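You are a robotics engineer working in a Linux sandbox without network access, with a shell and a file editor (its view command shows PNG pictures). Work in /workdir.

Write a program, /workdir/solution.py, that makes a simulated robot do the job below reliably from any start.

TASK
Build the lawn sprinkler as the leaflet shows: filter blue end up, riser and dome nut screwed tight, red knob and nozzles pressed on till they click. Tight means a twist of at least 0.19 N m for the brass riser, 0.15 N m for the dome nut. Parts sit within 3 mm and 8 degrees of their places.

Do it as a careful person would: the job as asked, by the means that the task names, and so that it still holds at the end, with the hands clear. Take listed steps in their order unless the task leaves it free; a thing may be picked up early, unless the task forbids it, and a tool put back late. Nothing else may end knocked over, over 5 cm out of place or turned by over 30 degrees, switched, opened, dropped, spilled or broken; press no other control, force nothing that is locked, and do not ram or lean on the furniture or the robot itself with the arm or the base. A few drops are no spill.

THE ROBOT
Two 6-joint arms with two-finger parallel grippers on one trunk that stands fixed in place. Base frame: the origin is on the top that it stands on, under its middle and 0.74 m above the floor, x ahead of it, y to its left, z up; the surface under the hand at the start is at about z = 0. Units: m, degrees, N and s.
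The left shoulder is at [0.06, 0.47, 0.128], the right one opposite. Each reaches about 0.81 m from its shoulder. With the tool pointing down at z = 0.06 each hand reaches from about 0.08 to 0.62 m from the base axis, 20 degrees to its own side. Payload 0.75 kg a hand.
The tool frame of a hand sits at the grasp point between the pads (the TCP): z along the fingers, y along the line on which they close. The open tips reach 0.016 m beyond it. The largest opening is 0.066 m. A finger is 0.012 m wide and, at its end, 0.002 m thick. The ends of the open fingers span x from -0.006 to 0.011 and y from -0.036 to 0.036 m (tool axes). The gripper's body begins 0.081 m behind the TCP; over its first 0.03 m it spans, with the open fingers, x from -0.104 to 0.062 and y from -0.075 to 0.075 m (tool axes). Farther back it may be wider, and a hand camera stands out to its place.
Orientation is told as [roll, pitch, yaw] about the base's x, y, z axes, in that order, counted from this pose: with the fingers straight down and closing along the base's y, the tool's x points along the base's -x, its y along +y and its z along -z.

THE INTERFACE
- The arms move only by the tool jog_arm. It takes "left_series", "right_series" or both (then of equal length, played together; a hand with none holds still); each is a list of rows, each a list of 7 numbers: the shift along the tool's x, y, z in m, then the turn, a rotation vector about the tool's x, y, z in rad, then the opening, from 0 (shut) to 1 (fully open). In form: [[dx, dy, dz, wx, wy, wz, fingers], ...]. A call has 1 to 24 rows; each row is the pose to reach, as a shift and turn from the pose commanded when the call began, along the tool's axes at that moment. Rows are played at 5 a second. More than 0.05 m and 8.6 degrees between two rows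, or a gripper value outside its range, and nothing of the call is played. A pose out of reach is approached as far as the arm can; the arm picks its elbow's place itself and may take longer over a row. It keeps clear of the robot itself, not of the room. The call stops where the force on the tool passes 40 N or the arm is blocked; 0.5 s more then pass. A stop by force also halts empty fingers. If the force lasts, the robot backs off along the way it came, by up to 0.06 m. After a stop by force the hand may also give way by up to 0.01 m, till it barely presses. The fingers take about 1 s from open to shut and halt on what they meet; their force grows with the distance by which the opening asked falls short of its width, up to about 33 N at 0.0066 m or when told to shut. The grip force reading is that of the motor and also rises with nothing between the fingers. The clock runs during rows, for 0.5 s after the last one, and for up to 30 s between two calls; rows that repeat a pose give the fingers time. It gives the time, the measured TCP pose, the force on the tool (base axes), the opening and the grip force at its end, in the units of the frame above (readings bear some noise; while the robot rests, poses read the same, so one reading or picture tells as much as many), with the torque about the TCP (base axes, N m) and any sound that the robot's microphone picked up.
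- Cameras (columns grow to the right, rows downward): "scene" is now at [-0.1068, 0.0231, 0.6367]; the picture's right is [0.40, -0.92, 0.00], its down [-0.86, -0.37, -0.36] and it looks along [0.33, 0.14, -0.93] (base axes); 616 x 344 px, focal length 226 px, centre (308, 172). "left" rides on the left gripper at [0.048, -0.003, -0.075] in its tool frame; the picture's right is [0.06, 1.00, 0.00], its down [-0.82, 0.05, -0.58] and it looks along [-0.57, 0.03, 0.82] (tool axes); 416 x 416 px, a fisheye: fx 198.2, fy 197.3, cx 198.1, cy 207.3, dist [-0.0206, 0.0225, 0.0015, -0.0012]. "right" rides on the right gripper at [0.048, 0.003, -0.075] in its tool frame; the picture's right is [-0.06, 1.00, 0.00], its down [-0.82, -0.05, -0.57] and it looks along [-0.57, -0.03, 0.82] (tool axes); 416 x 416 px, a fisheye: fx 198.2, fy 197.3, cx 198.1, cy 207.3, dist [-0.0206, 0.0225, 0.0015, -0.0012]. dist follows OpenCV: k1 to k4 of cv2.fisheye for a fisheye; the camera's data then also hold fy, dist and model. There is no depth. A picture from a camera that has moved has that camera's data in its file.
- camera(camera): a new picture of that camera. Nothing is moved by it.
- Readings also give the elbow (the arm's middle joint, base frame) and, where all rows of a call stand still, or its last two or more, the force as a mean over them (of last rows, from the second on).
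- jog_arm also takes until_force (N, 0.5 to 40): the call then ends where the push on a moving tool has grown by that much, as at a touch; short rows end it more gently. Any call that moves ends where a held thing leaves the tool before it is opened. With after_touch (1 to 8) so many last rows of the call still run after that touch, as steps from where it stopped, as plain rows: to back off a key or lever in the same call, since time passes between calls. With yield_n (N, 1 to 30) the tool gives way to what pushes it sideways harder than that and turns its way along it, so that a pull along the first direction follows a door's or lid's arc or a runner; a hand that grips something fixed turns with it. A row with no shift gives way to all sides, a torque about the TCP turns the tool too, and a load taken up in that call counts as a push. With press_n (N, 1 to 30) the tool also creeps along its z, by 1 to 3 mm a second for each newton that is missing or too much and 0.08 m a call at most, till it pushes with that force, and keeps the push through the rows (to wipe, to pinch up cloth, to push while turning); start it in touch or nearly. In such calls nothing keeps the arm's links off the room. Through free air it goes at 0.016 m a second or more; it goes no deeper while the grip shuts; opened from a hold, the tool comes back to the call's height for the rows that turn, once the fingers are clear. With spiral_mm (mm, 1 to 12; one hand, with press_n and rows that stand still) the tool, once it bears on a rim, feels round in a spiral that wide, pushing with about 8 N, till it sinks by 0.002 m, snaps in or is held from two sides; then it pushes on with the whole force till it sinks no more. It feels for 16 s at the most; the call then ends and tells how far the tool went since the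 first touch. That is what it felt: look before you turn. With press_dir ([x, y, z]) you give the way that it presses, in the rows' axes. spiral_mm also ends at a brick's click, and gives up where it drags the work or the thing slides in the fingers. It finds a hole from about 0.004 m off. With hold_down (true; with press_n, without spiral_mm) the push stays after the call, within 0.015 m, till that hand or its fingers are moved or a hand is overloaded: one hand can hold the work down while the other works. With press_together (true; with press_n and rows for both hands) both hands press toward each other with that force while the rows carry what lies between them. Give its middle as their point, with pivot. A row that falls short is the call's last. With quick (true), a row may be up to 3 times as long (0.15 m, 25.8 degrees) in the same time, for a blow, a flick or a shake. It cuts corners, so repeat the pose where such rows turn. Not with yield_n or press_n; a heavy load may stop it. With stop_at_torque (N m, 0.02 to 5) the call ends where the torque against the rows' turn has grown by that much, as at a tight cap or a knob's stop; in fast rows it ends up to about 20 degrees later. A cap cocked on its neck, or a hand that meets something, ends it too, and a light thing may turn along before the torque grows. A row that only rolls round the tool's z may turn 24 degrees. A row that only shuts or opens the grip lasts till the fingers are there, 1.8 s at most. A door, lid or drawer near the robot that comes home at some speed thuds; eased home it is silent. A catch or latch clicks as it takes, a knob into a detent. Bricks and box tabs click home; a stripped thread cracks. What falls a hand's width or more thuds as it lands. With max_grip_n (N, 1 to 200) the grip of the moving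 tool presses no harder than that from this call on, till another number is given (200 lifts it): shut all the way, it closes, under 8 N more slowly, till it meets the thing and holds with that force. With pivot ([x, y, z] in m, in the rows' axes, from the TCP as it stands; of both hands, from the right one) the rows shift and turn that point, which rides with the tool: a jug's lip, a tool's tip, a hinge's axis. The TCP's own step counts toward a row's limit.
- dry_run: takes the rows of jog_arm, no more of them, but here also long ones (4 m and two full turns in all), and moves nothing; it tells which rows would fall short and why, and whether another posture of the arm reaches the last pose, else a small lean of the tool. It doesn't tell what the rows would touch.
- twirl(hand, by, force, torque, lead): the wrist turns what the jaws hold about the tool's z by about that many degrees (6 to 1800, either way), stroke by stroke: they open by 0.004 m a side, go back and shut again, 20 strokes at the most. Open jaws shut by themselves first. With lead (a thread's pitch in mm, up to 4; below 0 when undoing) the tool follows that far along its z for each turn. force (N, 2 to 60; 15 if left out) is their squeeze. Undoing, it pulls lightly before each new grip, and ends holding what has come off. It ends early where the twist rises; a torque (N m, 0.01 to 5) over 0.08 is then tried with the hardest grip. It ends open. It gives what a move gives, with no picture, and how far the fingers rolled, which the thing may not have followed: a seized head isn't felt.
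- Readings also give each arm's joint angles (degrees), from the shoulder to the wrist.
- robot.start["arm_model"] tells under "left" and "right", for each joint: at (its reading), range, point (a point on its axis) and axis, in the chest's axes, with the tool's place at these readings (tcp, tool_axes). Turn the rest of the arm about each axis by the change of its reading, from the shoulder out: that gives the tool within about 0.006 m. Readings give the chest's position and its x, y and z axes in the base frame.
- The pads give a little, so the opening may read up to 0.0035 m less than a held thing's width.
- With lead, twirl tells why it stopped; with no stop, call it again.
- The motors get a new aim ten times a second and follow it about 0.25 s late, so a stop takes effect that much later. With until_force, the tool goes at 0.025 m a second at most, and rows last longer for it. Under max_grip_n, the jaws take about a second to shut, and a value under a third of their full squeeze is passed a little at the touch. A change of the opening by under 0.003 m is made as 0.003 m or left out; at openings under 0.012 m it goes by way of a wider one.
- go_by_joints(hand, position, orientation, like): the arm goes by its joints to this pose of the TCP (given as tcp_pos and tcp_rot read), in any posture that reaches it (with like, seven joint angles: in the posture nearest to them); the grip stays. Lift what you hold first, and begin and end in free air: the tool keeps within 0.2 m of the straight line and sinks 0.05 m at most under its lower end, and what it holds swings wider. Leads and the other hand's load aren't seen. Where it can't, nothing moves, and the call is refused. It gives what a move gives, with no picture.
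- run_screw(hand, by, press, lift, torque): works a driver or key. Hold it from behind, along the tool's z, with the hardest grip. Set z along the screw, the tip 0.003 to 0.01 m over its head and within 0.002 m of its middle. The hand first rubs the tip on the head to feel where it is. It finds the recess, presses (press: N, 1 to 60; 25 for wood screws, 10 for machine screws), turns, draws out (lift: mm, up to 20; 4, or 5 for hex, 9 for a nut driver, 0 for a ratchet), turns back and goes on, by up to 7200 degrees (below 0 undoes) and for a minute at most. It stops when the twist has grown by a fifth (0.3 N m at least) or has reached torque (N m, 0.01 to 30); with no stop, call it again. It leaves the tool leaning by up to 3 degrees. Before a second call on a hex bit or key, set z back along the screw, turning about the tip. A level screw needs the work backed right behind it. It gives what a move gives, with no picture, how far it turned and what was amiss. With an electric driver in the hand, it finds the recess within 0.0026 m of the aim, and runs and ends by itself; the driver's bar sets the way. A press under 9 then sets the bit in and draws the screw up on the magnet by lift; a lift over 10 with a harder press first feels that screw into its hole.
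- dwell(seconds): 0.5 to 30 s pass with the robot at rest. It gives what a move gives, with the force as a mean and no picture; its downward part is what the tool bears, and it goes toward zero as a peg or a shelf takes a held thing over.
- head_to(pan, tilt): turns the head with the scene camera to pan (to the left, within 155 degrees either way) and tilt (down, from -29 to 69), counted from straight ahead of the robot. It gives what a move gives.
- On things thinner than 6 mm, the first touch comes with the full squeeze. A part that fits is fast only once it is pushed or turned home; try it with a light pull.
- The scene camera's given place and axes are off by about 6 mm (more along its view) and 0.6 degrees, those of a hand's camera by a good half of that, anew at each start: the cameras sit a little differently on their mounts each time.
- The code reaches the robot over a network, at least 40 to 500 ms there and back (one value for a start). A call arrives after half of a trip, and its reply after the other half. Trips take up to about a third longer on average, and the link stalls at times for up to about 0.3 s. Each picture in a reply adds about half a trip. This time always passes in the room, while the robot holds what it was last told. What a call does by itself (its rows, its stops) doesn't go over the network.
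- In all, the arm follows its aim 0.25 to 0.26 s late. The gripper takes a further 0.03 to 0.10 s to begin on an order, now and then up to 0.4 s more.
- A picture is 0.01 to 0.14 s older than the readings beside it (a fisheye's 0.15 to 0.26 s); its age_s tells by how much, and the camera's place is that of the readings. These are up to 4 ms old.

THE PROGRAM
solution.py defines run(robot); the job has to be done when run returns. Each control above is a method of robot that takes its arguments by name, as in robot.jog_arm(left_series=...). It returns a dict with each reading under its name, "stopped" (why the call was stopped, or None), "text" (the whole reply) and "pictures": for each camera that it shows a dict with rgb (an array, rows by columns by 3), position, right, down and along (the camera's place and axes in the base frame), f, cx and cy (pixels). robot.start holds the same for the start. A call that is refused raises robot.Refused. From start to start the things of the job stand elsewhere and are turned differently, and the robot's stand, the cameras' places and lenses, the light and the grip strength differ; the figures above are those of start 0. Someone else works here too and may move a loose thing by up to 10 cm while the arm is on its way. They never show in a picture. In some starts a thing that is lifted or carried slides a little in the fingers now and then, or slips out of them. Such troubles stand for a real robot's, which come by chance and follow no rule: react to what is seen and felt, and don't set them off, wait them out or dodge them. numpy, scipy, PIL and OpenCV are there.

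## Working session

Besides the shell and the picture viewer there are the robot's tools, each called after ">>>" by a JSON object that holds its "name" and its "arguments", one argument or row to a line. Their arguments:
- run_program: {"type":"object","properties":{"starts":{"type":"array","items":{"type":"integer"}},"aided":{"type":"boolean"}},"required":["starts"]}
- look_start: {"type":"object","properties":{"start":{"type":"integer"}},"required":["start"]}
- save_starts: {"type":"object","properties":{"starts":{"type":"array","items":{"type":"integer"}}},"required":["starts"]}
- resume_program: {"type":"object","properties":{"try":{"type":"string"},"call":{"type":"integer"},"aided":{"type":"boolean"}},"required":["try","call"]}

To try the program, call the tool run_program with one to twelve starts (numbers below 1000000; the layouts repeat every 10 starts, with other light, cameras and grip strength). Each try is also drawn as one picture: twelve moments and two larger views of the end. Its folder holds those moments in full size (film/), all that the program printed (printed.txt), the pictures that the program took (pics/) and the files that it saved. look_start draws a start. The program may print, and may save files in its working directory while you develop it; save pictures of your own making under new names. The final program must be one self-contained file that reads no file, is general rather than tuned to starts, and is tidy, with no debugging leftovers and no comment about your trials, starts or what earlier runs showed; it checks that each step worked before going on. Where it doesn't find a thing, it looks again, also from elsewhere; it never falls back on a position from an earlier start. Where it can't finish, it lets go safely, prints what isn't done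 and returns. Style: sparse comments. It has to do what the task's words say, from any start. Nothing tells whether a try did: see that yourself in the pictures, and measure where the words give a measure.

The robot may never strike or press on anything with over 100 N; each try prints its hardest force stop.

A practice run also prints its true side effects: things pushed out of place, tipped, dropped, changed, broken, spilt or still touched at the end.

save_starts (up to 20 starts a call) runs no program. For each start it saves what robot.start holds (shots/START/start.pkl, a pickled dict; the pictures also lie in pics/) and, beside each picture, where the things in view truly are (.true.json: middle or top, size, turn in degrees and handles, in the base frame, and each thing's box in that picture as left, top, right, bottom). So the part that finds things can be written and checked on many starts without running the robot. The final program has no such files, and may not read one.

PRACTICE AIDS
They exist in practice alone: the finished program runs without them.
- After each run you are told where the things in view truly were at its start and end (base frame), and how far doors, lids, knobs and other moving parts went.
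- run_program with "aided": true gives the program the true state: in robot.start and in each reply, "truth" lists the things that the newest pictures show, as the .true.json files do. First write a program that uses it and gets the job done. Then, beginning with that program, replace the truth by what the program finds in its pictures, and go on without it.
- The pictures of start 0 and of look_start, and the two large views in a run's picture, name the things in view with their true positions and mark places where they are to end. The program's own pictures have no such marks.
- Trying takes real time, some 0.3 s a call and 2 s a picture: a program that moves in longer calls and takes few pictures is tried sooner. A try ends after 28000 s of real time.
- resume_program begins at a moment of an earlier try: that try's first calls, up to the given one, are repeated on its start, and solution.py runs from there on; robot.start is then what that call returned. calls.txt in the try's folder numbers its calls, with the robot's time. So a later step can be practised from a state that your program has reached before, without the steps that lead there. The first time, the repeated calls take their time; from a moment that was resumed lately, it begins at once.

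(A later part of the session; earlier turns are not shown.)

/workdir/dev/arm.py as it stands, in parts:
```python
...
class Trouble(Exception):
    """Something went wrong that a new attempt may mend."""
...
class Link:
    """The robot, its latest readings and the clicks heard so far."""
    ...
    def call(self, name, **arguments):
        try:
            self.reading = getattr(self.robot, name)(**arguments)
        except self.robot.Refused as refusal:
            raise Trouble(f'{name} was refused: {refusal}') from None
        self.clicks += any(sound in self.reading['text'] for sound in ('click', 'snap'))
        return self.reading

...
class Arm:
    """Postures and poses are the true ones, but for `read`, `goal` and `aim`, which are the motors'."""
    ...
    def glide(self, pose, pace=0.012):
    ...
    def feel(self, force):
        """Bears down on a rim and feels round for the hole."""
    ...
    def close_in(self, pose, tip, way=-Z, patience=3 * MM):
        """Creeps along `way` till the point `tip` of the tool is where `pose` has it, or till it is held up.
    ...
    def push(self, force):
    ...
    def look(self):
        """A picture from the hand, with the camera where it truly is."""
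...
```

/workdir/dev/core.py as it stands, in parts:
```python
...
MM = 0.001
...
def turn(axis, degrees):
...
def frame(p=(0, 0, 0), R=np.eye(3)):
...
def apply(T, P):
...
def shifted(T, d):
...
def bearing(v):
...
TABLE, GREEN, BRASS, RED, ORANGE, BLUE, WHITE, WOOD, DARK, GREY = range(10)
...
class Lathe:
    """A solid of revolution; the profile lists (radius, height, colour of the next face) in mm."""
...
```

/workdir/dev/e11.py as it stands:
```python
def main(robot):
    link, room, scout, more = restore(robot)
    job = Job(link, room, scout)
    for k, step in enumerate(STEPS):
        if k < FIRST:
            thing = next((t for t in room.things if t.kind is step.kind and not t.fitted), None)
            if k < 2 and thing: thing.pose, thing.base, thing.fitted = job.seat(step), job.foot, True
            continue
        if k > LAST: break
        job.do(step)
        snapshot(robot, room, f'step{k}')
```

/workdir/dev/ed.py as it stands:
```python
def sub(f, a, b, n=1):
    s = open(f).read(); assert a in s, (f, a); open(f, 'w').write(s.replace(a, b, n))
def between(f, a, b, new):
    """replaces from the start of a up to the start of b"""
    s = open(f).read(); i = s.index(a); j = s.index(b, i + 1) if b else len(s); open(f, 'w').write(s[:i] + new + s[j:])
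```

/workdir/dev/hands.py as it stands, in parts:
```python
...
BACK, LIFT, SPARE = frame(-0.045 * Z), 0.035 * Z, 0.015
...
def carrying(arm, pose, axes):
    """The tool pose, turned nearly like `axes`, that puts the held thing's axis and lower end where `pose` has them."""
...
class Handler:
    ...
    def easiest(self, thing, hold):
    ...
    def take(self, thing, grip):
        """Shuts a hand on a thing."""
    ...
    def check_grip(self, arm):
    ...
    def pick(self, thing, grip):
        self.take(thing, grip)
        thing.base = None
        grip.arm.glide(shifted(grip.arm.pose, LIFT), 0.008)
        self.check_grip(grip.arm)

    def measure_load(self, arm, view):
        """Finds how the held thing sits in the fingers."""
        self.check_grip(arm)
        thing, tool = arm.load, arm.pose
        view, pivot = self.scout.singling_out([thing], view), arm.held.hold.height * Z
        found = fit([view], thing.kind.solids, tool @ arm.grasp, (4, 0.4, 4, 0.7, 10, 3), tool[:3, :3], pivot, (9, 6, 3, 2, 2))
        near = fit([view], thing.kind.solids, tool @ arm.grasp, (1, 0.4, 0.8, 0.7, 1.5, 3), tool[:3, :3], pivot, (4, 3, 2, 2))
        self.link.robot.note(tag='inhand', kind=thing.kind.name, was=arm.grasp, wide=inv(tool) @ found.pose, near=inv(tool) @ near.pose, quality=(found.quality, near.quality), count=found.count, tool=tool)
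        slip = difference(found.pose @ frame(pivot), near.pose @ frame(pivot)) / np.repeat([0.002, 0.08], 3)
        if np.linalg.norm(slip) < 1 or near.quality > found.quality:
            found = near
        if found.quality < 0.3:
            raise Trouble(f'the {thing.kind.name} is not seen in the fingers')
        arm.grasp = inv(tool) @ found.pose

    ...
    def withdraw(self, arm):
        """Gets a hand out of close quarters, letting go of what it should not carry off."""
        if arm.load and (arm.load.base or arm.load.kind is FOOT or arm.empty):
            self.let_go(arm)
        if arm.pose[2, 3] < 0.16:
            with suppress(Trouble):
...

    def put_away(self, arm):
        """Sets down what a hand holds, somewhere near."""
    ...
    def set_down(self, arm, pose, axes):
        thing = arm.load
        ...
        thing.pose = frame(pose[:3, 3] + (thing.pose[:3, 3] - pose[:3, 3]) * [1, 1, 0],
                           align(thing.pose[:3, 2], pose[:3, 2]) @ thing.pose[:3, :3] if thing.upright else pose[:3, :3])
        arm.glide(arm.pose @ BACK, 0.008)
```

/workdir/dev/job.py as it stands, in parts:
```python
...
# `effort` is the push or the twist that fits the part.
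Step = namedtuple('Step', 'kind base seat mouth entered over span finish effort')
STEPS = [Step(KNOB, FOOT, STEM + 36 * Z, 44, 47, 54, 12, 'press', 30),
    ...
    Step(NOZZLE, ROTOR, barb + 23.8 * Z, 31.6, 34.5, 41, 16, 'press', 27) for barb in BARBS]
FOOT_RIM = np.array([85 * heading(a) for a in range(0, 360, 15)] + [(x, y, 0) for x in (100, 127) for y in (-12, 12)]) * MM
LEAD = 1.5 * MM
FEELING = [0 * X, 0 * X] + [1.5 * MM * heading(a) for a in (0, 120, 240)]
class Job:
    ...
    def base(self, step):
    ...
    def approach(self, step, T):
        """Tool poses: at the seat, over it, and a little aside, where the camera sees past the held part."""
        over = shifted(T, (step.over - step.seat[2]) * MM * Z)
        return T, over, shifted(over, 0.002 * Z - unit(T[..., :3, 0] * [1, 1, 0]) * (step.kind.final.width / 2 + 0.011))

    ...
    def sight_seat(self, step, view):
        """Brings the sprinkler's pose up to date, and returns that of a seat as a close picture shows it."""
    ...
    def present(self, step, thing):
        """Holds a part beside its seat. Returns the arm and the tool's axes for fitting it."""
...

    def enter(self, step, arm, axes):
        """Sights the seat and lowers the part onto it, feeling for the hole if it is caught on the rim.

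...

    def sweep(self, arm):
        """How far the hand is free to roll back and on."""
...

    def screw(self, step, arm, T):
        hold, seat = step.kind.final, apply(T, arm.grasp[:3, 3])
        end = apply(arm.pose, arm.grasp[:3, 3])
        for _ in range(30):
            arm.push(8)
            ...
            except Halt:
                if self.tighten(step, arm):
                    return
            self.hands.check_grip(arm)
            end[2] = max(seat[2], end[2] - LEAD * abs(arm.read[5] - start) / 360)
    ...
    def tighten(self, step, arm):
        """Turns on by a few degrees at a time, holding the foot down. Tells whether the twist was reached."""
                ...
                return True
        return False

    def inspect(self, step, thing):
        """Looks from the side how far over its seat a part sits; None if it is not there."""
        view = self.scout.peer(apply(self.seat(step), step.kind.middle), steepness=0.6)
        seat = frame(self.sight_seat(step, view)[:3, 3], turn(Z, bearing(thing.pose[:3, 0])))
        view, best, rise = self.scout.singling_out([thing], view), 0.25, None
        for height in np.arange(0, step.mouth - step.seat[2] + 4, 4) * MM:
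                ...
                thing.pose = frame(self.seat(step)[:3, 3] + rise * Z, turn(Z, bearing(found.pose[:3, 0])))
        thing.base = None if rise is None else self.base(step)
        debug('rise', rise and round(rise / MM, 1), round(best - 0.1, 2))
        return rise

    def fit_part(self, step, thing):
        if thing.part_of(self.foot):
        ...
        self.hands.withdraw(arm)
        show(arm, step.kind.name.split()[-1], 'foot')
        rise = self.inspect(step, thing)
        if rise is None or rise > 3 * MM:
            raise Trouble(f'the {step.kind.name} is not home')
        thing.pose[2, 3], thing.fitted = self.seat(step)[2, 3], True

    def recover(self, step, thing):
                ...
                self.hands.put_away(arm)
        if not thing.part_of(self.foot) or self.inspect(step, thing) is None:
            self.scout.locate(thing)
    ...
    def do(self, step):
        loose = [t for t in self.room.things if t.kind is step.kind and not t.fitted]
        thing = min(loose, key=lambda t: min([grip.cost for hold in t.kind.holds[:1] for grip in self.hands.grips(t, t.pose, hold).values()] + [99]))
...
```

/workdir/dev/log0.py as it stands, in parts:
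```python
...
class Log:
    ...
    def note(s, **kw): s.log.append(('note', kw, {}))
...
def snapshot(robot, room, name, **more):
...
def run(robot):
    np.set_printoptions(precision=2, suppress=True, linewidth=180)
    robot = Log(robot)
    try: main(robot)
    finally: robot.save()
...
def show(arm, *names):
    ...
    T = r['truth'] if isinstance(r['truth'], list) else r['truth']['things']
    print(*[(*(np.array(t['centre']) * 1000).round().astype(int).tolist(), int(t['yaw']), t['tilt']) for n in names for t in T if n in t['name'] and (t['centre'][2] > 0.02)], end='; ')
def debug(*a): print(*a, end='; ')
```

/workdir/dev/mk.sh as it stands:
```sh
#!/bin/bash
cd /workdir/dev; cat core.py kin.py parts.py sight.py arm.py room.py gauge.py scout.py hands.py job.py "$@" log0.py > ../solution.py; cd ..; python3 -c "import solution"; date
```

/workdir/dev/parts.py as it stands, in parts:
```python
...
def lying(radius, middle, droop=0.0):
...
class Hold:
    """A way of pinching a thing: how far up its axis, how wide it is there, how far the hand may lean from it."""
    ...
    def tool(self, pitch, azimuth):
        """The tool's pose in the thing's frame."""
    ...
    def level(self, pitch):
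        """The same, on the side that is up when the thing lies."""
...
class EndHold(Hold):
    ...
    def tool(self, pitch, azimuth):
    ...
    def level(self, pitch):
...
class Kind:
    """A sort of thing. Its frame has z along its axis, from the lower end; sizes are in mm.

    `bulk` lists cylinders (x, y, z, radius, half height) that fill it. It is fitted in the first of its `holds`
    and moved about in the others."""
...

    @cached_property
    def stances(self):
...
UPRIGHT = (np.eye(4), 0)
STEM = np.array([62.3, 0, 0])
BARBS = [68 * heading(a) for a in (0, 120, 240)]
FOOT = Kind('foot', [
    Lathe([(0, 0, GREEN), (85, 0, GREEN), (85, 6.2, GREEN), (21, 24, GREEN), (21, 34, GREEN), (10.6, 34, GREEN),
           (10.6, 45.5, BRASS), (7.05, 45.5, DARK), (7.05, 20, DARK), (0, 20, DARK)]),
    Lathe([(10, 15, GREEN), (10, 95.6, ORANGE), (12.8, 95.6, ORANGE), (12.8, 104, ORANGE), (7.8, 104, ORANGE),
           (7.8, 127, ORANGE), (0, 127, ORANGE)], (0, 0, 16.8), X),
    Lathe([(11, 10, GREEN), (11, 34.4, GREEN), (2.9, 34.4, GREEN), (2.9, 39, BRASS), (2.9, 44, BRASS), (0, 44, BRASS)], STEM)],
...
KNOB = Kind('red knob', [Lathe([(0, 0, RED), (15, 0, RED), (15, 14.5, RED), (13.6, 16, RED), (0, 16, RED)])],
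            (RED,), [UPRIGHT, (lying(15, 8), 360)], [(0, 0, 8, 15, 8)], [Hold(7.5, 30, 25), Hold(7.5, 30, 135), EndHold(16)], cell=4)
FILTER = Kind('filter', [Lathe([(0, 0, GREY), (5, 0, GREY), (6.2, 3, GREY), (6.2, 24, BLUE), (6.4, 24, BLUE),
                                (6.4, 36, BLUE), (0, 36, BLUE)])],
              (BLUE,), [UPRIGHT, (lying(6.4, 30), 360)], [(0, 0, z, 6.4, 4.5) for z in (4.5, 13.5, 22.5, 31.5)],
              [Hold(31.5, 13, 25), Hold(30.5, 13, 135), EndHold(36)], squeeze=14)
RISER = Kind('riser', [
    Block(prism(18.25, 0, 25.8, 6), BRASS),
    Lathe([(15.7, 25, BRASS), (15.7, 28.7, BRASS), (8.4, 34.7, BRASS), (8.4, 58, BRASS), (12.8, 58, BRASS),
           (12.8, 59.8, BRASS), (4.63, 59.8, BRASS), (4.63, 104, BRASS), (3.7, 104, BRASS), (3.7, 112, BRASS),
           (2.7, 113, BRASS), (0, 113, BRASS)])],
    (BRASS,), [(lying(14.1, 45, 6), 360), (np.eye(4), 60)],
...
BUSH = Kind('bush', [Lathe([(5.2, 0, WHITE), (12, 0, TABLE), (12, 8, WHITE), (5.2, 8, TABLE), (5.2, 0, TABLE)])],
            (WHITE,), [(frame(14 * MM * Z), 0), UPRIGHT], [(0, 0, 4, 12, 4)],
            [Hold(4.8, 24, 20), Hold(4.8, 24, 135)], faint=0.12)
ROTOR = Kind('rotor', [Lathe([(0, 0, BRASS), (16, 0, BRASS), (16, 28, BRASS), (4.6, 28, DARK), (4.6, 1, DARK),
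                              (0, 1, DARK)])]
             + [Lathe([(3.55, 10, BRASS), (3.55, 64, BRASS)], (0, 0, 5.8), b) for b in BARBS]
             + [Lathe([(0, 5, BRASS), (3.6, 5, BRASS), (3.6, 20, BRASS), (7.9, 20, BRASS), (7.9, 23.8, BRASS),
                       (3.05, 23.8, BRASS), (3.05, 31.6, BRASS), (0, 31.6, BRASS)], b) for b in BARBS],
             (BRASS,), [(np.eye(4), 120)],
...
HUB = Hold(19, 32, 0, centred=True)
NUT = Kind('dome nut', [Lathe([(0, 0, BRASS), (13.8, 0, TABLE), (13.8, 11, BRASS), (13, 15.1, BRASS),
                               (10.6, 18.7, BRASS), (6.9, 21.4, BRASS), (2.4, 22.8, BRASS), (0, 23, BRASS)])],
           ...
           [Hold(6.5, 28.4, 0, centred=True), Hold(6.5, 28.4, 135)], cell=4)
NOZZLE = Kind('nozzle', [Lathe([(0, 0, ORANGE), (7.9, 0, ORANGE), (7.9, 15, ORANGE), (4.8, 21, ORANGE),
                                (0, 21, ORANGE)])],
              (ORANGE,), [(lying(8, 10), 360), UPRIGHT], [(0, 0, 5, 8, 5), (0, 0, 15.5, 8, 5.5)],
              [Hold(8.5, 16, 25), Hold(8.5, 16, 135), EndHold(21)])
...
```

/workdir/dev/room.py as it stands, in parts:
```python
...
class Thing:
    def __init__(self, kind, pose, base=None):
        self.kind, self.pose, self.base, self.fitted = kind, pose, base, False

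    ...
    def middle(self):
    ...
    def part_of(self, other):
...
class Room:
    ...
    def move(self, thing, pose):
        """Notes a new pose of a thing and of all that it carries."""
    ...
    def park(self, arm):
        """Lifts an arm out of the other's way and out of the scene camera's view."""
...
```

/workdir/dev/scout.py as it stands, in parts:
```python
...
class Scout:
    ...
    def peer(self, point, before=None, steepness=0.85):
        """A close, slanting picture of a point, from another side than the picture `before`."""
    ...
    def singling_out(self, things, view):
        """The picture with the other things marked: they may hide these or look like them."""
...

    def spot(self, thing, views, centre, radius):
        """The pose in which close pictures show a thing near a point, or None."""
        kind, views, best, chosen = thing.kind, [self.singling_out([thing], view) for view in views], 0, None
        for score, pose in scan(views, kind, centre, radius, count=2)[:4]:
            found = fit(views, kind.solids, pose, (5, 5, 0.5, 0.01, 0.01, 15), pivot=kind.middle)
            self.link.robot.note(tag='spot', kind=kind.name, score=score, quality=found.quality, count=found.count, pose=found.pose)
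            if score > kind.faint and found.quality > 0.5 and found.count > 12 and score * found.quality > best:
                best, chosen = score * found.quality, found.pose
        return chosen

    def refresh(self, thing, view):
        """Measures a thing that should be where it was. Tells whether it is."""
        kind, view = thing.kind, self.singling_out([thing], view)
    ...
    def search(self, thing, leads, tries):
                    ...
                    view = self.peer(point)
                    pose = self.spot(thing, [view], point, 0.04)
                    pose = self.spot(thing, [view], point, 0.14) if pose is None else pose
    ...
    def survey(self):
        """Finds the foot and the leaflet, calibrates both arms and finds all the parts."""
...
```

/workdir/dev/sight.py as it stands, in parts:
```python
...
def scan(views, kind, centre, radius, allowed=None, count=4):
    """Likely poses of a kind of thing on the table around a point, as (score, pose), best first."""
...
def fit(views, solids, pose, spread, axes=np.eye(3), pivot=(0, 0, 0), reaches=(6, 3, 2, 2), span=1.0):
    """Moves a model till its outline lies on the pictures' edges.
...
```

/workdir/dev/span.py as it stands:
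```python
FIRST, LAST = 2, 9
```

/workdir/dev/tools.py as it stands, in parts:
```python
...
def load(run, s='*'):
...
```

View /tmp/a.png

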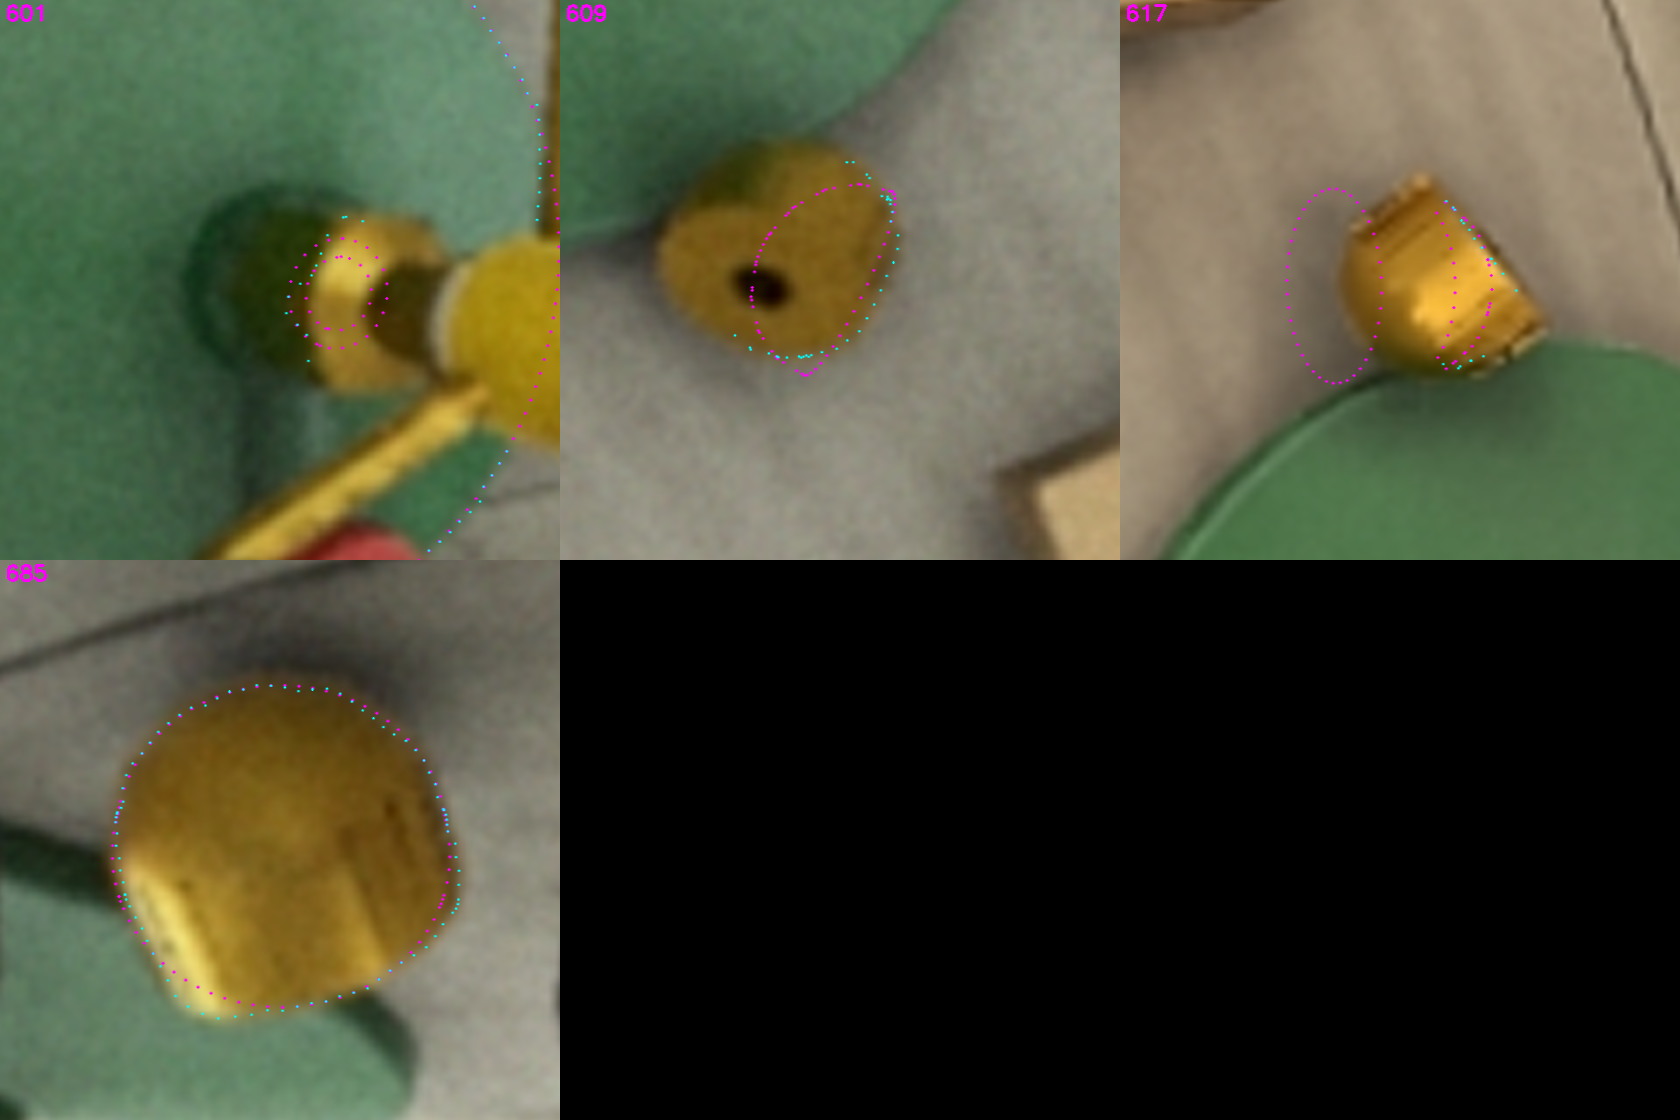

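```bash
cd /workdir/dev; export PYTHONPATH=$PYTHONPATH:.; grep -n "\.period" *.py | grep -v _old | cut -c1-120; cat > /tmp/p.py <<'E'
from ed import *
between('parts.py', "NUT = Kind('dome nut'", "NOZZLE = Kind(", '''DOME = [(13.8, 11, BRASS), (13, 15.1, BRASS), (10.6, 18.7, BRASS), (6.9, 21.4, BRASS), (2.4, 22.8, BRASS), (0, 23, BRASS)]
# The nut's wall mirrors the table while it stands, so its outline is no guide then.
NUT = Kind('dome nut', [Lathe(DOME), Lathe([(0, 0, BRASS), (13.8, 0, BRASS), DOME[0]], traced=False)],
           (BRASS,), [UPRIGHT], [(0, 0, 7, 14.2, 7), (0, 0, 18, 11, 5)],
           [Hold(6.5, 28.4, 0, centred=True), Hold(6.5, 28.4, 55)], cell=4, slip=(1, 3, 1))
# Toppled, it lies past level. A quarter turn leaves it aslant, and from there it drops onto its base.
ASLANT = turn(Y, 34) @ Z
NUT.guises.append(Kind(
    'dome nut', [Lathe([(0, 0, DARK), (3.6, 0, BRASS), (14, 0, BRASS), (14, 11, BRASS)] + DOME[1:], 13.6 * Z - 7 * ASLANT, ASLANT)],
    (BRASS,), [(lying(15.7, 13.6), 360)], [(0, 0, 14, 15, 14)], [NUT.final, Hold(13.6, 28.4, 135, (0, 180))], cell=4,
    slip=(2, 2, 3), proper=NUT))
''')
between('parts.py', "    `bulk` lists cylinders", "    @cached_property", '''    `bulk` lists cylinders (x, y, z, radius, half height) that fill it. It is fitted in the first of its `holds` and
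    moved about in the others. `slip` is how far it may be seen to shift in the fingers: across, along and in degrees.
    `guises` are the ways that it may look after a fall."""

    def __init__(self, name, solids, colours, rests, bulk, holds=(None,), squeeze=200, cell=3.0, faint=0.45,
                 slip=(4, 4, 10), proper=None):
        self.name, self.solids, self.colours, self.rests, self.cell = name, solids, colours, rests, cell
        self.bulk, self.final, self.holds, self.squeeze = np.array(bulk, float) * MM, holds[0], holds[1:], squeeze
        self.faint, self.slip, self.proper, self.guises = faint, slip, proper or self, [self]
        self.middle = Z * ((self.bulk[:, 2] + self.bulk[:, 4]).max() / 2)

''')
sub('parts.py', "faint=0.12)", "faint=0.12, slip=(3, 2, 3))")
sub('hands.py', "        found = fit([view], thing.kind.solids, tool @ arm.grasp, (4, 0.4, 4, 0.7, 10, 3), tool[:3, :3], pivot, (9, 6, 3, 2, 2))",
 "        across, along, tilt = thing.kind.slip\n        found = fit([view], thing.kind.solids, tool @ arm.grasp, (across, 0.4, along, 0.7, tilt, 3), tool[:3, :3], pivot, (9, 6, 3, 2, 2))")
sub('hands.py', """        arm.glide(arm.pose @ BACK, 0.008)
""" if False else """ if thing.upright else pose[:3, :3])
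""", """ if thing.upright else pose[:3, :3])
        if thing.upright:
            thing.kind = thing.kind.proper
""")
between('scout.py', "    def spot(self, thing, views, centre, radius):", "    def refresh(self, thing, view):", '''    def spot(self, thing, views, centre, radius):
        """The thing as close pictures show it near a point, or None."""
        views, best, chosen = [self.singling_out([thing], view) for view in views], 0, None
        for kind in thing.kind.proper.guises if thing.handled else [thing.kind]:
            for score, pose in scan(views, kind, centre, radius, count=2)[:4]:
                found = fit(views, kind.solids, pose, (5, 5, 0.5, 0.01, 0.01, 15), pivot=kind.middle)
                self.link.robot.note(tag='spot', kind=kind.name, score=score, quality=found.quality, count=found.count, pose=found.pose)
                if score > kind.faint and found.quality > 0.5 and found.count > 12 and score * found.quality ** 2 > best:
                    best, chosen = score * found.quality ** 2, Thing(kind, found.pose)
        return chosen

''')
between('scout.py', "                    pose = self.spot(thing, [view], point, 0.04)", "        return False\n\n    def locate", '''                    found = self.spot(thing, [view], point, 0.04) or self.spot(thing, [view], point, 0.14)
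                    found = found and self.spot(thing, [view, self.peer(found.middle, view)], found.middle, 0.04)
                    if found:
                        thing.kind = found.kind
                        self.room.move(thing, found.pose)
                        return True
''')
sub('room.py', "self.kind, self.pose, self.base, self.fitted = kind, pose, base, False", "self.kind, self.pose, self.base = kind, pose, base\n        self.handled = self.fitted = False")
sub('hands.py', "        thing.base = None\n        grip.arm.glide", "        thing.base, thing.handled = None, True\n        grip.arm.glide")
sub('arm.py', "        self.clicks += any(sound in self.reading['text'] for sound in ('click', 'snap'))",
 "        heard = self.reading['text'].partition('heard')[2].partition('\\n')[0]\n        self.clicks += 'click' in heard or 'snap' in heard")
between('job.py', "    def enter(self, step, arm, axes):", "    def sweep(self, arm):", '''    def lower(self, step, arm, axes, offset):
        """Sights the seat and brings the part down on it. Returns the seat's place."""
        view = arm.look()
        self.hands.measure_load(arm, view)
        seat, tip = shifted(self.sight_seat(step, view), offset), arm.grasp[:3, 3]
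        T = frame(seat[:3, 3] - axes @ tip, axes) if step.finish == 'screw' else carrying(arm, seat, axes)
        gate = shifted(T, (step.mouth - step.seat[2] + 3) * MM * Z)
        for _ in range(3):
            arm.glide(shifted(gate, 0.013 * Z), 0.008)
            arm.close_in(gate, tip, patience=0.008)
            if np.linalg.norm((apply(arm.pose, tip) - seat[:3, 3])[:2]) < 0.7 * MM:
                break
        debug('gate', ((apply(arm.pose, tip) - seat[:3, 3]) / MM).round(1)[:2])
        self.hands.check_grip(arm)
        arm.close_in(shifted(T, -step.give * MM * Z), tip)
        debug('left', ((apply(arm.pose, tip) - seat[:3, 3]) / MM).round(1))
        return seat[:3, 3]

    def lay(self, step, arm, seat):
        """Feels for the hole if the part is caught on the rim. Like `press` and `screw`, tells whether it went on."""
        def rise():
            return (apply(arm.pose, arm.grasp[:3, 3]) - seat)[2] / MM + step.seat[2]

        if rise() > min(step.entered, step.mouth - 3):
            arm.feel(8)
            debug('felt', ((apply(arm.pose, arm.grasp[:3, 3]) - seat) / MM).round(1))
        arm.push(0)
        self.hands.check_grip(arm)
        return rise() < step.entered

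    def press(self, step, arm, seat):
        for force in np.linspace(6, step.effort, 5):
            if not self.link.clicks:
                arm.push(force)
                debug(int(force), ((apply(arm.pose, arm.grasp[:3, 3]) - seat) / MM).round(1), self.link.clicks)
        arm.push(0)
        return self.link.clicks > 0

''')
between('job.py', "    def screw(self, step, arm, T):", "        for _ in range(30):", '''    def screw(self, step, arm, seat):
        if not self.lay(step, arm, seat):
            return False
        hold, end, arm.load.base = step.kind.final, apply(arm.pose, arm.grasp[:3, 3]), self.base(step)
''')
sub('job.py', "                if self.tighten(step, arm):\n                    return\n", "                if self.tighten(step, arm):\n                    return True\n")
between('job.py', "    def fit_part(self, step, thing):", "        show(arm, step.kind.name", '''    def put_on(self, step, thing):
        """Works a part home, and returns the arm that still holds it."""
        finish = getattr(self, step.finish)
        if thing.part_of(self.foot):
            grip = self.hands.easiest(thing, step.kind.final)
            self.hands.take(thing, grip)
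            self.link.clicks = 0
            if finish(step, grip.arm, np.r_[thing.pose[:2, 3], self.seat(step)[2, 3]]):
                return grip.arm
            thing.base = None
        else:
            arm, axes = self.present(step, thing)
            for offset in FEELING:
                self.link.clicks = 0
                if finish(step, arm, self.lower(step, arm, axes, offset)):
                    thing.base = self.base(step)
                    return arm
                for T in self.approach(step, carrying(arm, self.seat(step), axes))[1:]:
                    arm.glide(T, 0.008)
        raise Trouble(f'the {step.kind.name} does not go on')

    def fit_part(self, step, thing):
        arm = self.put_on(step, thing)
        thing.pose = arm.pose @ arm.grasp
        self.hands.withdraw(arm)
''')
between('job.py', "Step = namedtuple(", "FOOT_RIM =", '''Step = namedtuple('Step', 'kind base seat mouth entered span finish effort give', defaults=(0, 0))
STEPS = [Step(KNOB, FOOT, STEM + 36 * Z, 44, None, 12, 'press', 30),
         Step(FILTER, FOOT, 22 * Z, 45.5, 38, 14, 'lay'),
         Step(RISER, FOOT, 34 * Z, 45.5, 42.5, 18, 'screw', 0.38),
         Step(BUSH, RISER, 60 * Z, 113, 98, 25, 'lay'),
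         Step(ROTOR, RISER, 68 * Z, 113, 98, 25, 'lay'),
         Step(BUSH, ROTOR, 28 * Z, 45, 35, 30, 'lay'),
         Step(NUT, RISER, 105.5 * Z, 113, 117, 12, 'screw', 0.32)] + [
    Step(NOZZLE, ROTOR, barb + 23.8 * Z, 31.6, None, 16, 'press', 30, 5) for barb in BARBS]
''')
sub('job.py', "(step.over - step.seat[2]) * MM * Z)", "(step.mouth - step.seat[2] + (20 if step.kind is RISER else 10)) * MM * Z)")
sub('job.py', "        gate = shifted(T, (step.mouth - step.seat[2] + 3) * MM * Z)", "        gate = shifted(self.approach(step, T)[1], -0.007 * Z)")
sub('job.py', "if t.kind is step.kind and not t.fitted]", "if t.kind.proper is step.kind and not t.fitted]")
sub('hands.py', "arm.pose[2, 3] < 0.16", "arm.pose[2, 3] < 0.21")
E
python3 /tmp/p.py; python3 resume.py 30 11 step5;  echo "FIRST, LAST = 6, 9" > span.py; ./mk.sh state.py span.py e11.py
```

```text
parts.py:9:        self.pose, self.period, self.cell = pose, period, cell * MM
parts.py:88:        self.faint, self.period = faint, next(period for pose, period in rests if pose[2, 2] > 0.9)
sight.py:63:        spots = np.vstack([spots + [0, 0, a] for a in np.arange(0, max(stance.period, 1), step)])
sight.py:70:            value, spot = climb(score, spots[k], np.array([stance.cell, stance.cell, step * bool(stance.peri
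resume /workdir/runs/030_start11 call 500 step5
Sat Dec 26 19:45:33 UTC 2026
```

>>> {"name": "resume_program", "arguments": {
  "try": "030_start11",
  "call": 500,
  "aided": true
}}

```text
start 11: the program crashed; ended at 2049 s after 471 calls; force stops 0; side effects: sp bush0 on the floor; sp dome on the floor; picture: runs/031_start11/film.png
truly, at the start (base frame, m): sprinkler foot middle [0.347, 0.125, 0.023], turned 134.0 degrees; water filter middle [0.439, -0.097, 0.018], turned 47.0 degrees; nylon bush middle [0.17, -0.082, 0.018], turned 35.0 degrees; nylon bush middle [0.211, -0.054, 0.018], turned 35.0 degrees; sprinkler rotor middle [0.52, 0.339, 0.016], turned 32.0 degrees; brass riser middle [0.547, 0.035, 0.013], turned -88.0 degrees; spray nozzle middle [0.483, 0.183, 0.008], turned 161.0 degrees; spray nozzle middle [0.479, -0.01, 0.008], turned 53.0 degrees; spray nozzle middle [0.596, 0.22, 0.008], turned 158.0 degrees; dome nut middle [0.419, -0.041, 0.012], turned -31.0 degrees; flow knob middle [0.387, -0.13, 0.008], turned -137.0 degrees; leaflet middle [0.227, 0.3, 0.133], turned 58.0 degrees; parts board middle [0.213, -0.052, 0.01], turned 35.0 degrees
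truly, at the end (base frame, m): sprinkler foot middle [0.347, 0.125, 0.023], turned 134.0 degrees; water filter middle [0.361, 0.109, 0.04], turned 108.0 degrees; nylon bush middle [0.501, 0.211, 0.004], turned -126.0 degrees; sprinkler rotor middle [0.346, 0.136, 0.069], turned -143.0 degrees; brass riser middle [0.564, 0.039, 0.013], turned -5.0 degrees; spray nozzle middle [0.483, 0.183, 0.008], turned 161.0 degrees; spray nozzle middle [0.48, -0.011, 0.008], turned -37.0 degrees; spray nozzle middle [0.596, 0.22, 0.008], turned 158.0 degrees; flow knob middle [0.319, 0.155, 0.044], turned 122.0 degrees; parts board middle [0.212, -0.051, 0.01], turned 34.0 degrees; leaflet middle [0.226, 0.301, 0.133], turned 58.0 degrees
take dome nut r -5 0.8; set [28.  3.] up; take dome nut l 0 1.0; gate [-0.2  0. ]; left [ 0.  -0.4 -0.8]; r 164 -8.6; the dome nut is not in the fingers
rise None 0.15; take dome nut r -5 1.0; set [24.  3.] up; take dome nut l 0 1.2; the dome nut is not where it was
take dome nut l -5 1.6; set [42. 24.] up; take dome nut l 0 0.7; the left arm was held up: stopped in row 8 (left hand): the held thing left the tool; the commanded pose is now the measured one
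take dome nut l 0 1.0; gate [-0.5 -0.1]; left [-0.3  0.2  0.2]; r 284 -8.1; the dome nut is not in the fingers
rise None 0.15; take dome nut r 45 2.7; the dome nut is not where it was
take dome nut r 45 2.3; the dome nut is not where it was
take dome nut r 45 2.2; the dome nut is not where it was
take dome nut r 45 3.1; the dome nut is not where it was
take dome nut r 45 2.4; the dome nut is not where it was
take dome nut r -45 3.1; the dome nut is not where it was
Traceback (most recent call last):
  File "solution.py", line 1998, in run
    try: main(robot)
         ~~~~^^^^^^^
  File "solution.py", line 1977, in main
    job.do(step)
    ~~~~~~^^^^^^
  File "solution.py", line 1965, in do
    raise Lost(f'the {step.kind.name} was not fitted')
<run_path>.Lost: the dome nut was not fitted
```

```bash
cd /workdir/dev; export PYTHONPATH=$PYTHONPATH:.; cat > /tmp/p.py <<'E'
from ed import *
sub('job.py', """        arm.close_in(shifted(T, -step.give * MM * Z), tip)
        debug('left', ((apply(arm.pose, tip) - seat[:3, 3]) / MM).round(1))
""", """        left = arm.close_in(shifted(T, -step.give * MM * Z), tip)
        debug('left', ((apply(arm.pose, tip) - seat[:3, 3]) / MM).round(1))
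        if step.finish == 'screw' and left < 1.5 * MM:
            raise Trouble(f'the {step.kind.name} met no thread')
""")
sub('job.py', """        rise = self.inspect(step, thing)
        if rise is None or rise > 3 * MM:
            raise Trouble(f'the {step.kind.name} is not home')
        thing.pose[2, 3], thing.fitted = self.seat(step)[2, 3], True
""", """        if step.finish != 'press' and self.inspect(step, thing) > 3.5 * MM:
            raise Trouble(f'the {step.kind.name} is not home')
        thing.pose, thing.fitted = frame(self.seat(step)[:3, 3], turn(Z, bearing(thing.pose[:3, 0]))), True
""")
sub('job.py', "a part sits; None if it is not there.", "a part sits; infinite if it is not there.")
sub('job.py', "view), 0.25, None", "view), 0.25, np.inf")
sub('job.py', "        thing.base = None if rise is None else self.base(step)\n        debug('rise', rise and round(rise / MM, 1), round(best - 0.1, 2))", "        thing.base = self.base(step) if rise < np.inf else None\n        debug('rise', round(rise / MM, 1), round(best - 0.1, 2))")
sub('job.py', "        if not thing.part_of(self.foot) or self.inspect(step, thing) is None:", "        if np.linalg.norm(thing.middle[:2] - self.seat(step)[:2, 3]) > 0.025 or self.inspect(step, thing) == np.inf:")
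open('job.py', 'a').write('''
    def leave(self):
        """Sets down what is still held and takes the hands away."""
        for arm in self.room.arms:
            with suppress(Trouble):
                self.hands.withdraw(arm)
                if arm.load:
                    self.hands.put_away(arm)
            with suppress(Trouble):
                self.room.park(arm)
''')
open('main.py', 'w').write('''

def main(robot):
    link = Link(robot)
    room = Room([Arm(link, hand) for hand in ('left', 'right')])
    scout, job, done = Scout(link, room), None, 0
    try:
        scout.survey()
        snapshot(robot, room, 'surveyed')
        job = Job(link, room, scout)
        for step in STEPS:
            job.do(step)
            snapshot(robot, room, f'step{done}')
            done += 1
    except (Trouble, Lost) as failure:
        print(f'{failure}; not fitted:', ', '.join(step.kind.name for step in STEPS[done:]))
    if job:
        job.leave()
''')
sub('log0.py', "def debug(*a): print(*a, end='; ')", """import builtins
OUT = open('debug.txt', 'w') if __name__ != 'solution' else None
LOG = []
def debug(*a): builtins.print(*a, end='; ', file=OUT, flush=True)
def print(*a, **k):
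    builtins.print(*a, f'[{len(LOG[0].log)}]', file=OUT, flush=True)
    if 'not fitted' in str(a[0]): builtins.print(*a)""")
sub('log0.py', "    robot = Log(robot)\n", "    robot = Log(robot); LOG.append(robot)\n")
sub('log0.py', "    print(*[(*(np", "    debug(*[(*(np")
sub('log0.py', " > 0.02)], end='; ')", " > 0.02)])")
E
python3 /tmp/p.py; ./mk.sh main.py
```

```text
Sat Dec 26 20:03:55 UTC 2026
```

>>> {"name": "run_program", "arguments": {
  "starts": [10,11,13,14,17,18],
  "aided": true
}}

```text
start 10: the program ran to its end; ended at 826 s after 376 calls; force stops 0; side effects: none; picture: runs/032_start10/film.png
truly, at the start (base frame, m): sprinkler foot middle [0.157, 0.073, 0.023], turned -90.0 degrees; water filter middle [0.09, -0.241, 0.018], turned -89.0 degrees; nylon bush middle [0.354, -0.164, 0.018], turned 108.0 degrees; nylon bush middle [0.339, -0.117, 0.018], turned 108.0 degrees; sprinkler rotor middle [0.313, 0.336, 0.016], turned -76.0 degrees; brass riser middle [0.03, -0.11, 0.013], turned -17.0 degrees; spray nozzle middle [0.278, 0.195, 0.008], turned -6.0 degrees; spray nozzle middle [0.196, 0.524, 0.008], turned 153.0 degrees; spray nozzle middle [0.201, 0.211, 0.008], turned 16.0 degrees; dome nut middle [0.346, 0.085, 0.012], turned -105.0 degrees; flow knob middle [0.216, -0.259, 0.008], turned -132.0 degrees; parts board middle [0.338, -0.115, 0.01], turned 108.0 degrees
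truly, at the end (base frame, m): sprinkler foot middle [0.182, 0.07, 0.023], turned -90.0 degrees; water filter middle [0.182, 0.092, 0.04], turned -92.0 degrees; nylon bush middle [0.354, -0.164, 0.018], turned 108.0 degrees; nylon bush middle [0.339, -0.117, 0.018], turned 108.0 degrees; sprinkler rotor middle [0.313, 0.336, 0.016], turned -76.0 degrees; brass riser middle [0.03, -0.11, 0.013], turned -17.0 degrees; spray nozzle middle [0.278, 0.195, 0.008], turned -6.0 degrees; spray nozzle middle [0.196, 0.524, 0.008], turned 153.0 degrees; spray nozzle middle [0.201, 0.211, 0.008], turned 16.0 degrees; dome nut middle [0.346, 0.085, 0.012], turned -105.0 degrees; flow knob middle [0.182, 0.029, 0.044], turned -152.0 degrees
the riser was not fitted; not fitted: riser, bush, rotor, bush, dome nut, nozzle, nozzle, nozzle

start 11: the program ran to its end; ended at 2773 s after 1479 calls; force stops 0; side effects: none; picture: runs/032_start11/film.png
truly, at the start (base frame, m): sprinkler foot middle [0.347, 0.125, 0.023], turned 134.0 degrees; water filter middle [0.439, -0.097, 0.018], turned 47.0 degrees; nylon bush middle [0.17, -0.082, 0.018], turned 35.0 degrees; nylon bush middle [0.211, -0.054, 0.018], turned 35.0 degrees; sprinkler rotor middle [0.52, 0.339, 0.016], turned 32.0 degrees; brass riser middle [0.547, 0.035, 0.013], turned -88.0 degrees; spray nozzle middle [0.483, 0.183, 0.008], turned 161.0 degrees; spray nozzle middle [0.479, -0.01, 0.008], turned 53.0 degrees; spray nozzle middle [0.596, 0.22, 0.008], turned 158.0 degrees; dome nut middle [0.419, -0.041, 0.012], turned -31.0 degrees; flow knob middle [0.387, -0.13, 0.008], turned -137.0 degrees; leaflet middle [0.227, 0.3, 0.133], turned 58.0 degrees; parts board middle [0.213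, -0.052, 0.01], turned 35.0 degrees
truly, at the end (base frame, m): sprinkler foot middle [0.346, 0.125, 0.023], turned 133.0 degrees; nylon bush middle [0.36, 0.11, 0.134], turned 69.0 degrees; sprinkler rotor middle [0.356, 0.093, 0.118], turned 166.0 degrees; brass riser middle [0.361, 0.11, 0.091], turned -172.0 degrees; spray nozzle middle [0.311, 0.156, 0.137], turned -55.0 degrees; spray nozzle middle [0.425, 0.129, 0.137], turned -157.0 degrees; spray nozzle middle [0.344, 0.044, 0.137], turned -42.0 degrees; dome nut middle [0.361, 0.11, 0.151], turned 94.0 degrees; flow knob middle [0.318, 0.155, 0.044], turned -165.0 degrees

start 13: the program ran to its end; ended at 2186 s after 1131 calls; force stops 0; side effects: none; picture: runs/032_start13/film.png
truly, at the start (base frame, m): sprinkler foot middle [0.492, 0.08, 0.023], turned 46.0 degrees; water filter middle [0.457, -0.297, 0.018], turned -145.0 degrees; nylon bush middle [0.564, -0.182, 0.018], turned 109.0 degrees; nylon bush middle [0.548, -0.135, 0.018], turned 109.0 degrees; sprinkler rotor middle [0.097, 0.114, 0.016], turned 140.0 degrees; brass riser middle [0.374, -0.136, 0.013], turned -65.0 degrees; spray nozzle middle [0.291, 0.295, 0.008], turned -30.0 degrees; spray nozzle middle [0.075, 0.234, 0.008], turned -43.0 degrees; spray nozzle middle [0.313, 0.107, 0.008], turned -23.0 degrees; dome nut middle [0.526, -0.283, 0.012], turned 86.0 degrees; flow knob middle [0.406, -0.237, 0.008], turned 100.0 degrees; parts board middle [0.547, -0.133, 0.01], turned 109.0 degrees; leaflet middle [0.26, -0.37, 0.133], turned 131.0 degrees
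truly, at the end (base frame, m): sprinkler foot middle [0.464, 0.103, 0.023], turned 43.0 degrees; sprinkler rotor middle [0.455, 0.073, 0.118], turned -156.0 degrees; brass riser middle [0.449, 0.089, 0.091], turned -115.0 degrees; spray nozzle middle [0.381, 0.095, 0.137], turned 51.0 degrees; spray nozzle middle [0.488, 0.144, 0.137], turned 94.0 degrees; spray nozzle middle [0.476, 0.027, 0.137], turned 146.0 degrees; dome nut middle [0.449, 0.089, 0.151], turned 108.0 degrees; flow knob middle [0.494, 0.131, 0.044], turned 154.0 degrees; leaflet middle [0.26, -0.37, 0.133], turned 131.0 degrees

start 14: the program ran to its end; ended at 695 s after 272 calls; force stops 0; side effects: none; picture: runs/032_start14/film.png
truly, at the start (base frame, m): sprinkler foot middle [0.418, 0.098, 0.023], turned 34.0 degrees; water filter middle [0.279, 0.137, 0.007], turned -26.0 degrees; nylon bush middle [0.22, -0.199, 0.018], turned 35.0 degrees; nylon bush middle [0.261, -0.17, 0.018], turned 35.0 degrees; sprinkler rotor middle [0.5, 0.338, 0.016], turned 36.0 degrees; brass riser middle [0.278, -0.008, 0.013], turned -57.0 degrees; spray nozzle middle [0.43, -0.111, 0.008], turned 7.0 degrees; spray nozzle middle [0.658, 0.294, 0.008], turned -145.0 degrees; spray nozzle middle [0.662, 0.212, 0.008], turned 27.0 degrees; dome nut middle [0.176, -0.021, 0.012], turned 37.0 degrees; flow knob middle [0.191, 0.107, 0.008], turned -102.0 degrees; parts board middle [0.263, -0.169, 0.01], turned 35.0 degrees
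truly, at the end (base frame, m): sprinkler foot middle [0.418, 0.098, 0.023], turned 34.0 degrees; water filter middle [0.279, 0.137, 0.007], turned -26.0 degrees; nylon bush middle [0.22, -0.199, 0.018], turned 35.0 degrees; nylon bush middle [0.261, -0.17, 0.018], turned 35.0 degrees; sprinkler rotor middle [0.5, 0.338, 0.016], turned 36.0 degrees; brass riser middle [0.278, -0.008, 0.013], turned -57.0 degrees; spray nozzle middle [0.43, -0.111, 0.008], turned 7.0 degrees; spray nozzle middle [0.658, 0.294, 0.008], turned -145.0 degrees; spray nozzle middle [0.662, 0.212, 0.008], turned 27.0 degrees; dome nut middle [0.176, -0.021, 0.012], turned 37.0 degrees; flow knob middle [0.191, 0.107, 0.008], turned -102.0 degrees
the filter was not found; not fitted: red knob, filter, riser, bush, rotor, bush, dome nut, nozzle, nozzle, nozzle

start 17: the program ran to its end; ended at 1888 s after 1094 calls; force stops 0; side effects: none; picture: runs/032_start17/film.png
truly, at the start (base frame, m): sprinkler foot middle [0.302, -0.095, 0.023], turned 24.0 degrees; water filter middle [0.163, -0.352, 0.018], turned 169.0 degrees; nylon bush middle [0.219, -0.385, 0.018], turned 84.0 degrees; nylon bush middle [0.225, -0.335, 0.018], turned 84.0 degrees; sprinkler rotor middle [0.068, 0.188, 0.016], turned 74.0 degrees; brass riser middle [0.076, -0.098, 0.013], turned 77.0 degrees; spray nozzle middle [0.219, 0.138, 0.008], turned -140.0 degrees; spray nozzle middle [0.127, 0.073, 0.008], turned 66.0 degrees; spray nozzle middle [0.203, 0.298, 0.008], turned 24.0 degrees; dome nut middle [0.252, -0.472, 0.012], turned 35.0 degrees; flow knob middle [0.299, -0.384, 0.008], turned 164.0 degrees; parts board middle [0.225, -0.333, 0.01], turned 84.0 degrees
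truly, at the end (base frame, m): sprinkler foot middle [0.302, -0.095, 0.023], turned 24.0 degrees; nylon bush middle [0.284, -0.104, 0.134], turned 50.0 degrees; nylon bush middle [0.284, -0.104, 0.098], turned 18.0 degrees; sprinkler rotor middle [0.282, -0.121, 0.118], turned 176.0 degrees; brass riser middle [0.283, -0.104, 0.091], turned -53.0 degrees; spray nozzle middle [0.219, 0.138, 0.008], turned -140.0 degrees; spray nozzle middle [0.127, 0.073, 0.008], turned 66.0 degrees; spray nozzle middle [0.135, -0.213, 0.011], turned -51.0 degrees; dome nut middle [0.283, -0.104, 0.151], turned -105.0 degrees; flow knob middle [0.34, -0.079, 0.044], turned 164.0 degrees
the nozzle was not fitted; not fitted: nozzle, nozzle, nozzle

start 18: the program ran to its end; ended at 3047 s after 1560 calls; force stops 5, the hardest at 53 N; side effects: none; picture: runs/032_start18/film.png
truly, at the start (base frame, m): sprinkler foot middle [0.291, 0.113, 0.023], turned -103.0 degrees; water filter middle [0.038, -0.141, 0.018], turned -26.0 degrees; nylon bush middle [0.108, -0.168, 0.018], turned 92.0 degrees; nylon bush middle [0.107, -0.118, 0.018], turned 92.0 degrees; sprinkler rotor middle [0.009, 0.271, 0.016], turned 147.0 degrees; brass riser middle [0.287, -0.371, 0.013], turned -149.0 degrees; spray nozzle middle [0.215, 0.282, 0.008], turned 121.0 degrees; spray nozzle middle [0.06, 0.124, 0.008], turned -175.0 degrees; spray nozzle middle [0.321, 0.274, 0.008], turned 87.0 degrees; dome nut middle [0.193, -0.333, 0.012], turned 75.0 degrees; flow knob middle [-0.008, -0.297, 0.008], turned 178.0 degrees
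truly, at the end (base frame, m): sprinkler foot middle [0.292, 0.116, 0.023], turned -101.0 degrees; sprinkler rotor middle [0.303, 0.123, 0.118], turned -149.0 degrees; brass riser middle [0.295, 0.137, 0.091], turned -112.0 degrees; spray nozzle middle [0.227, 0.137, 0.138], turned 62.0 degrees; spray nozzle middle [0.241, 0.306, 0.008], turned -31.0 degrees; spray nozzle middle [0.328, 0.197, 0.137], turned 53.0 degrees; dome nut middle [0.295, 0.137, 0.151], turned 131.0 degrees; flow knob middle [0.284, 0.076, 0.044], turned 160.0 degrees
the nozzle was not fitted; not fitted: nozzle
```

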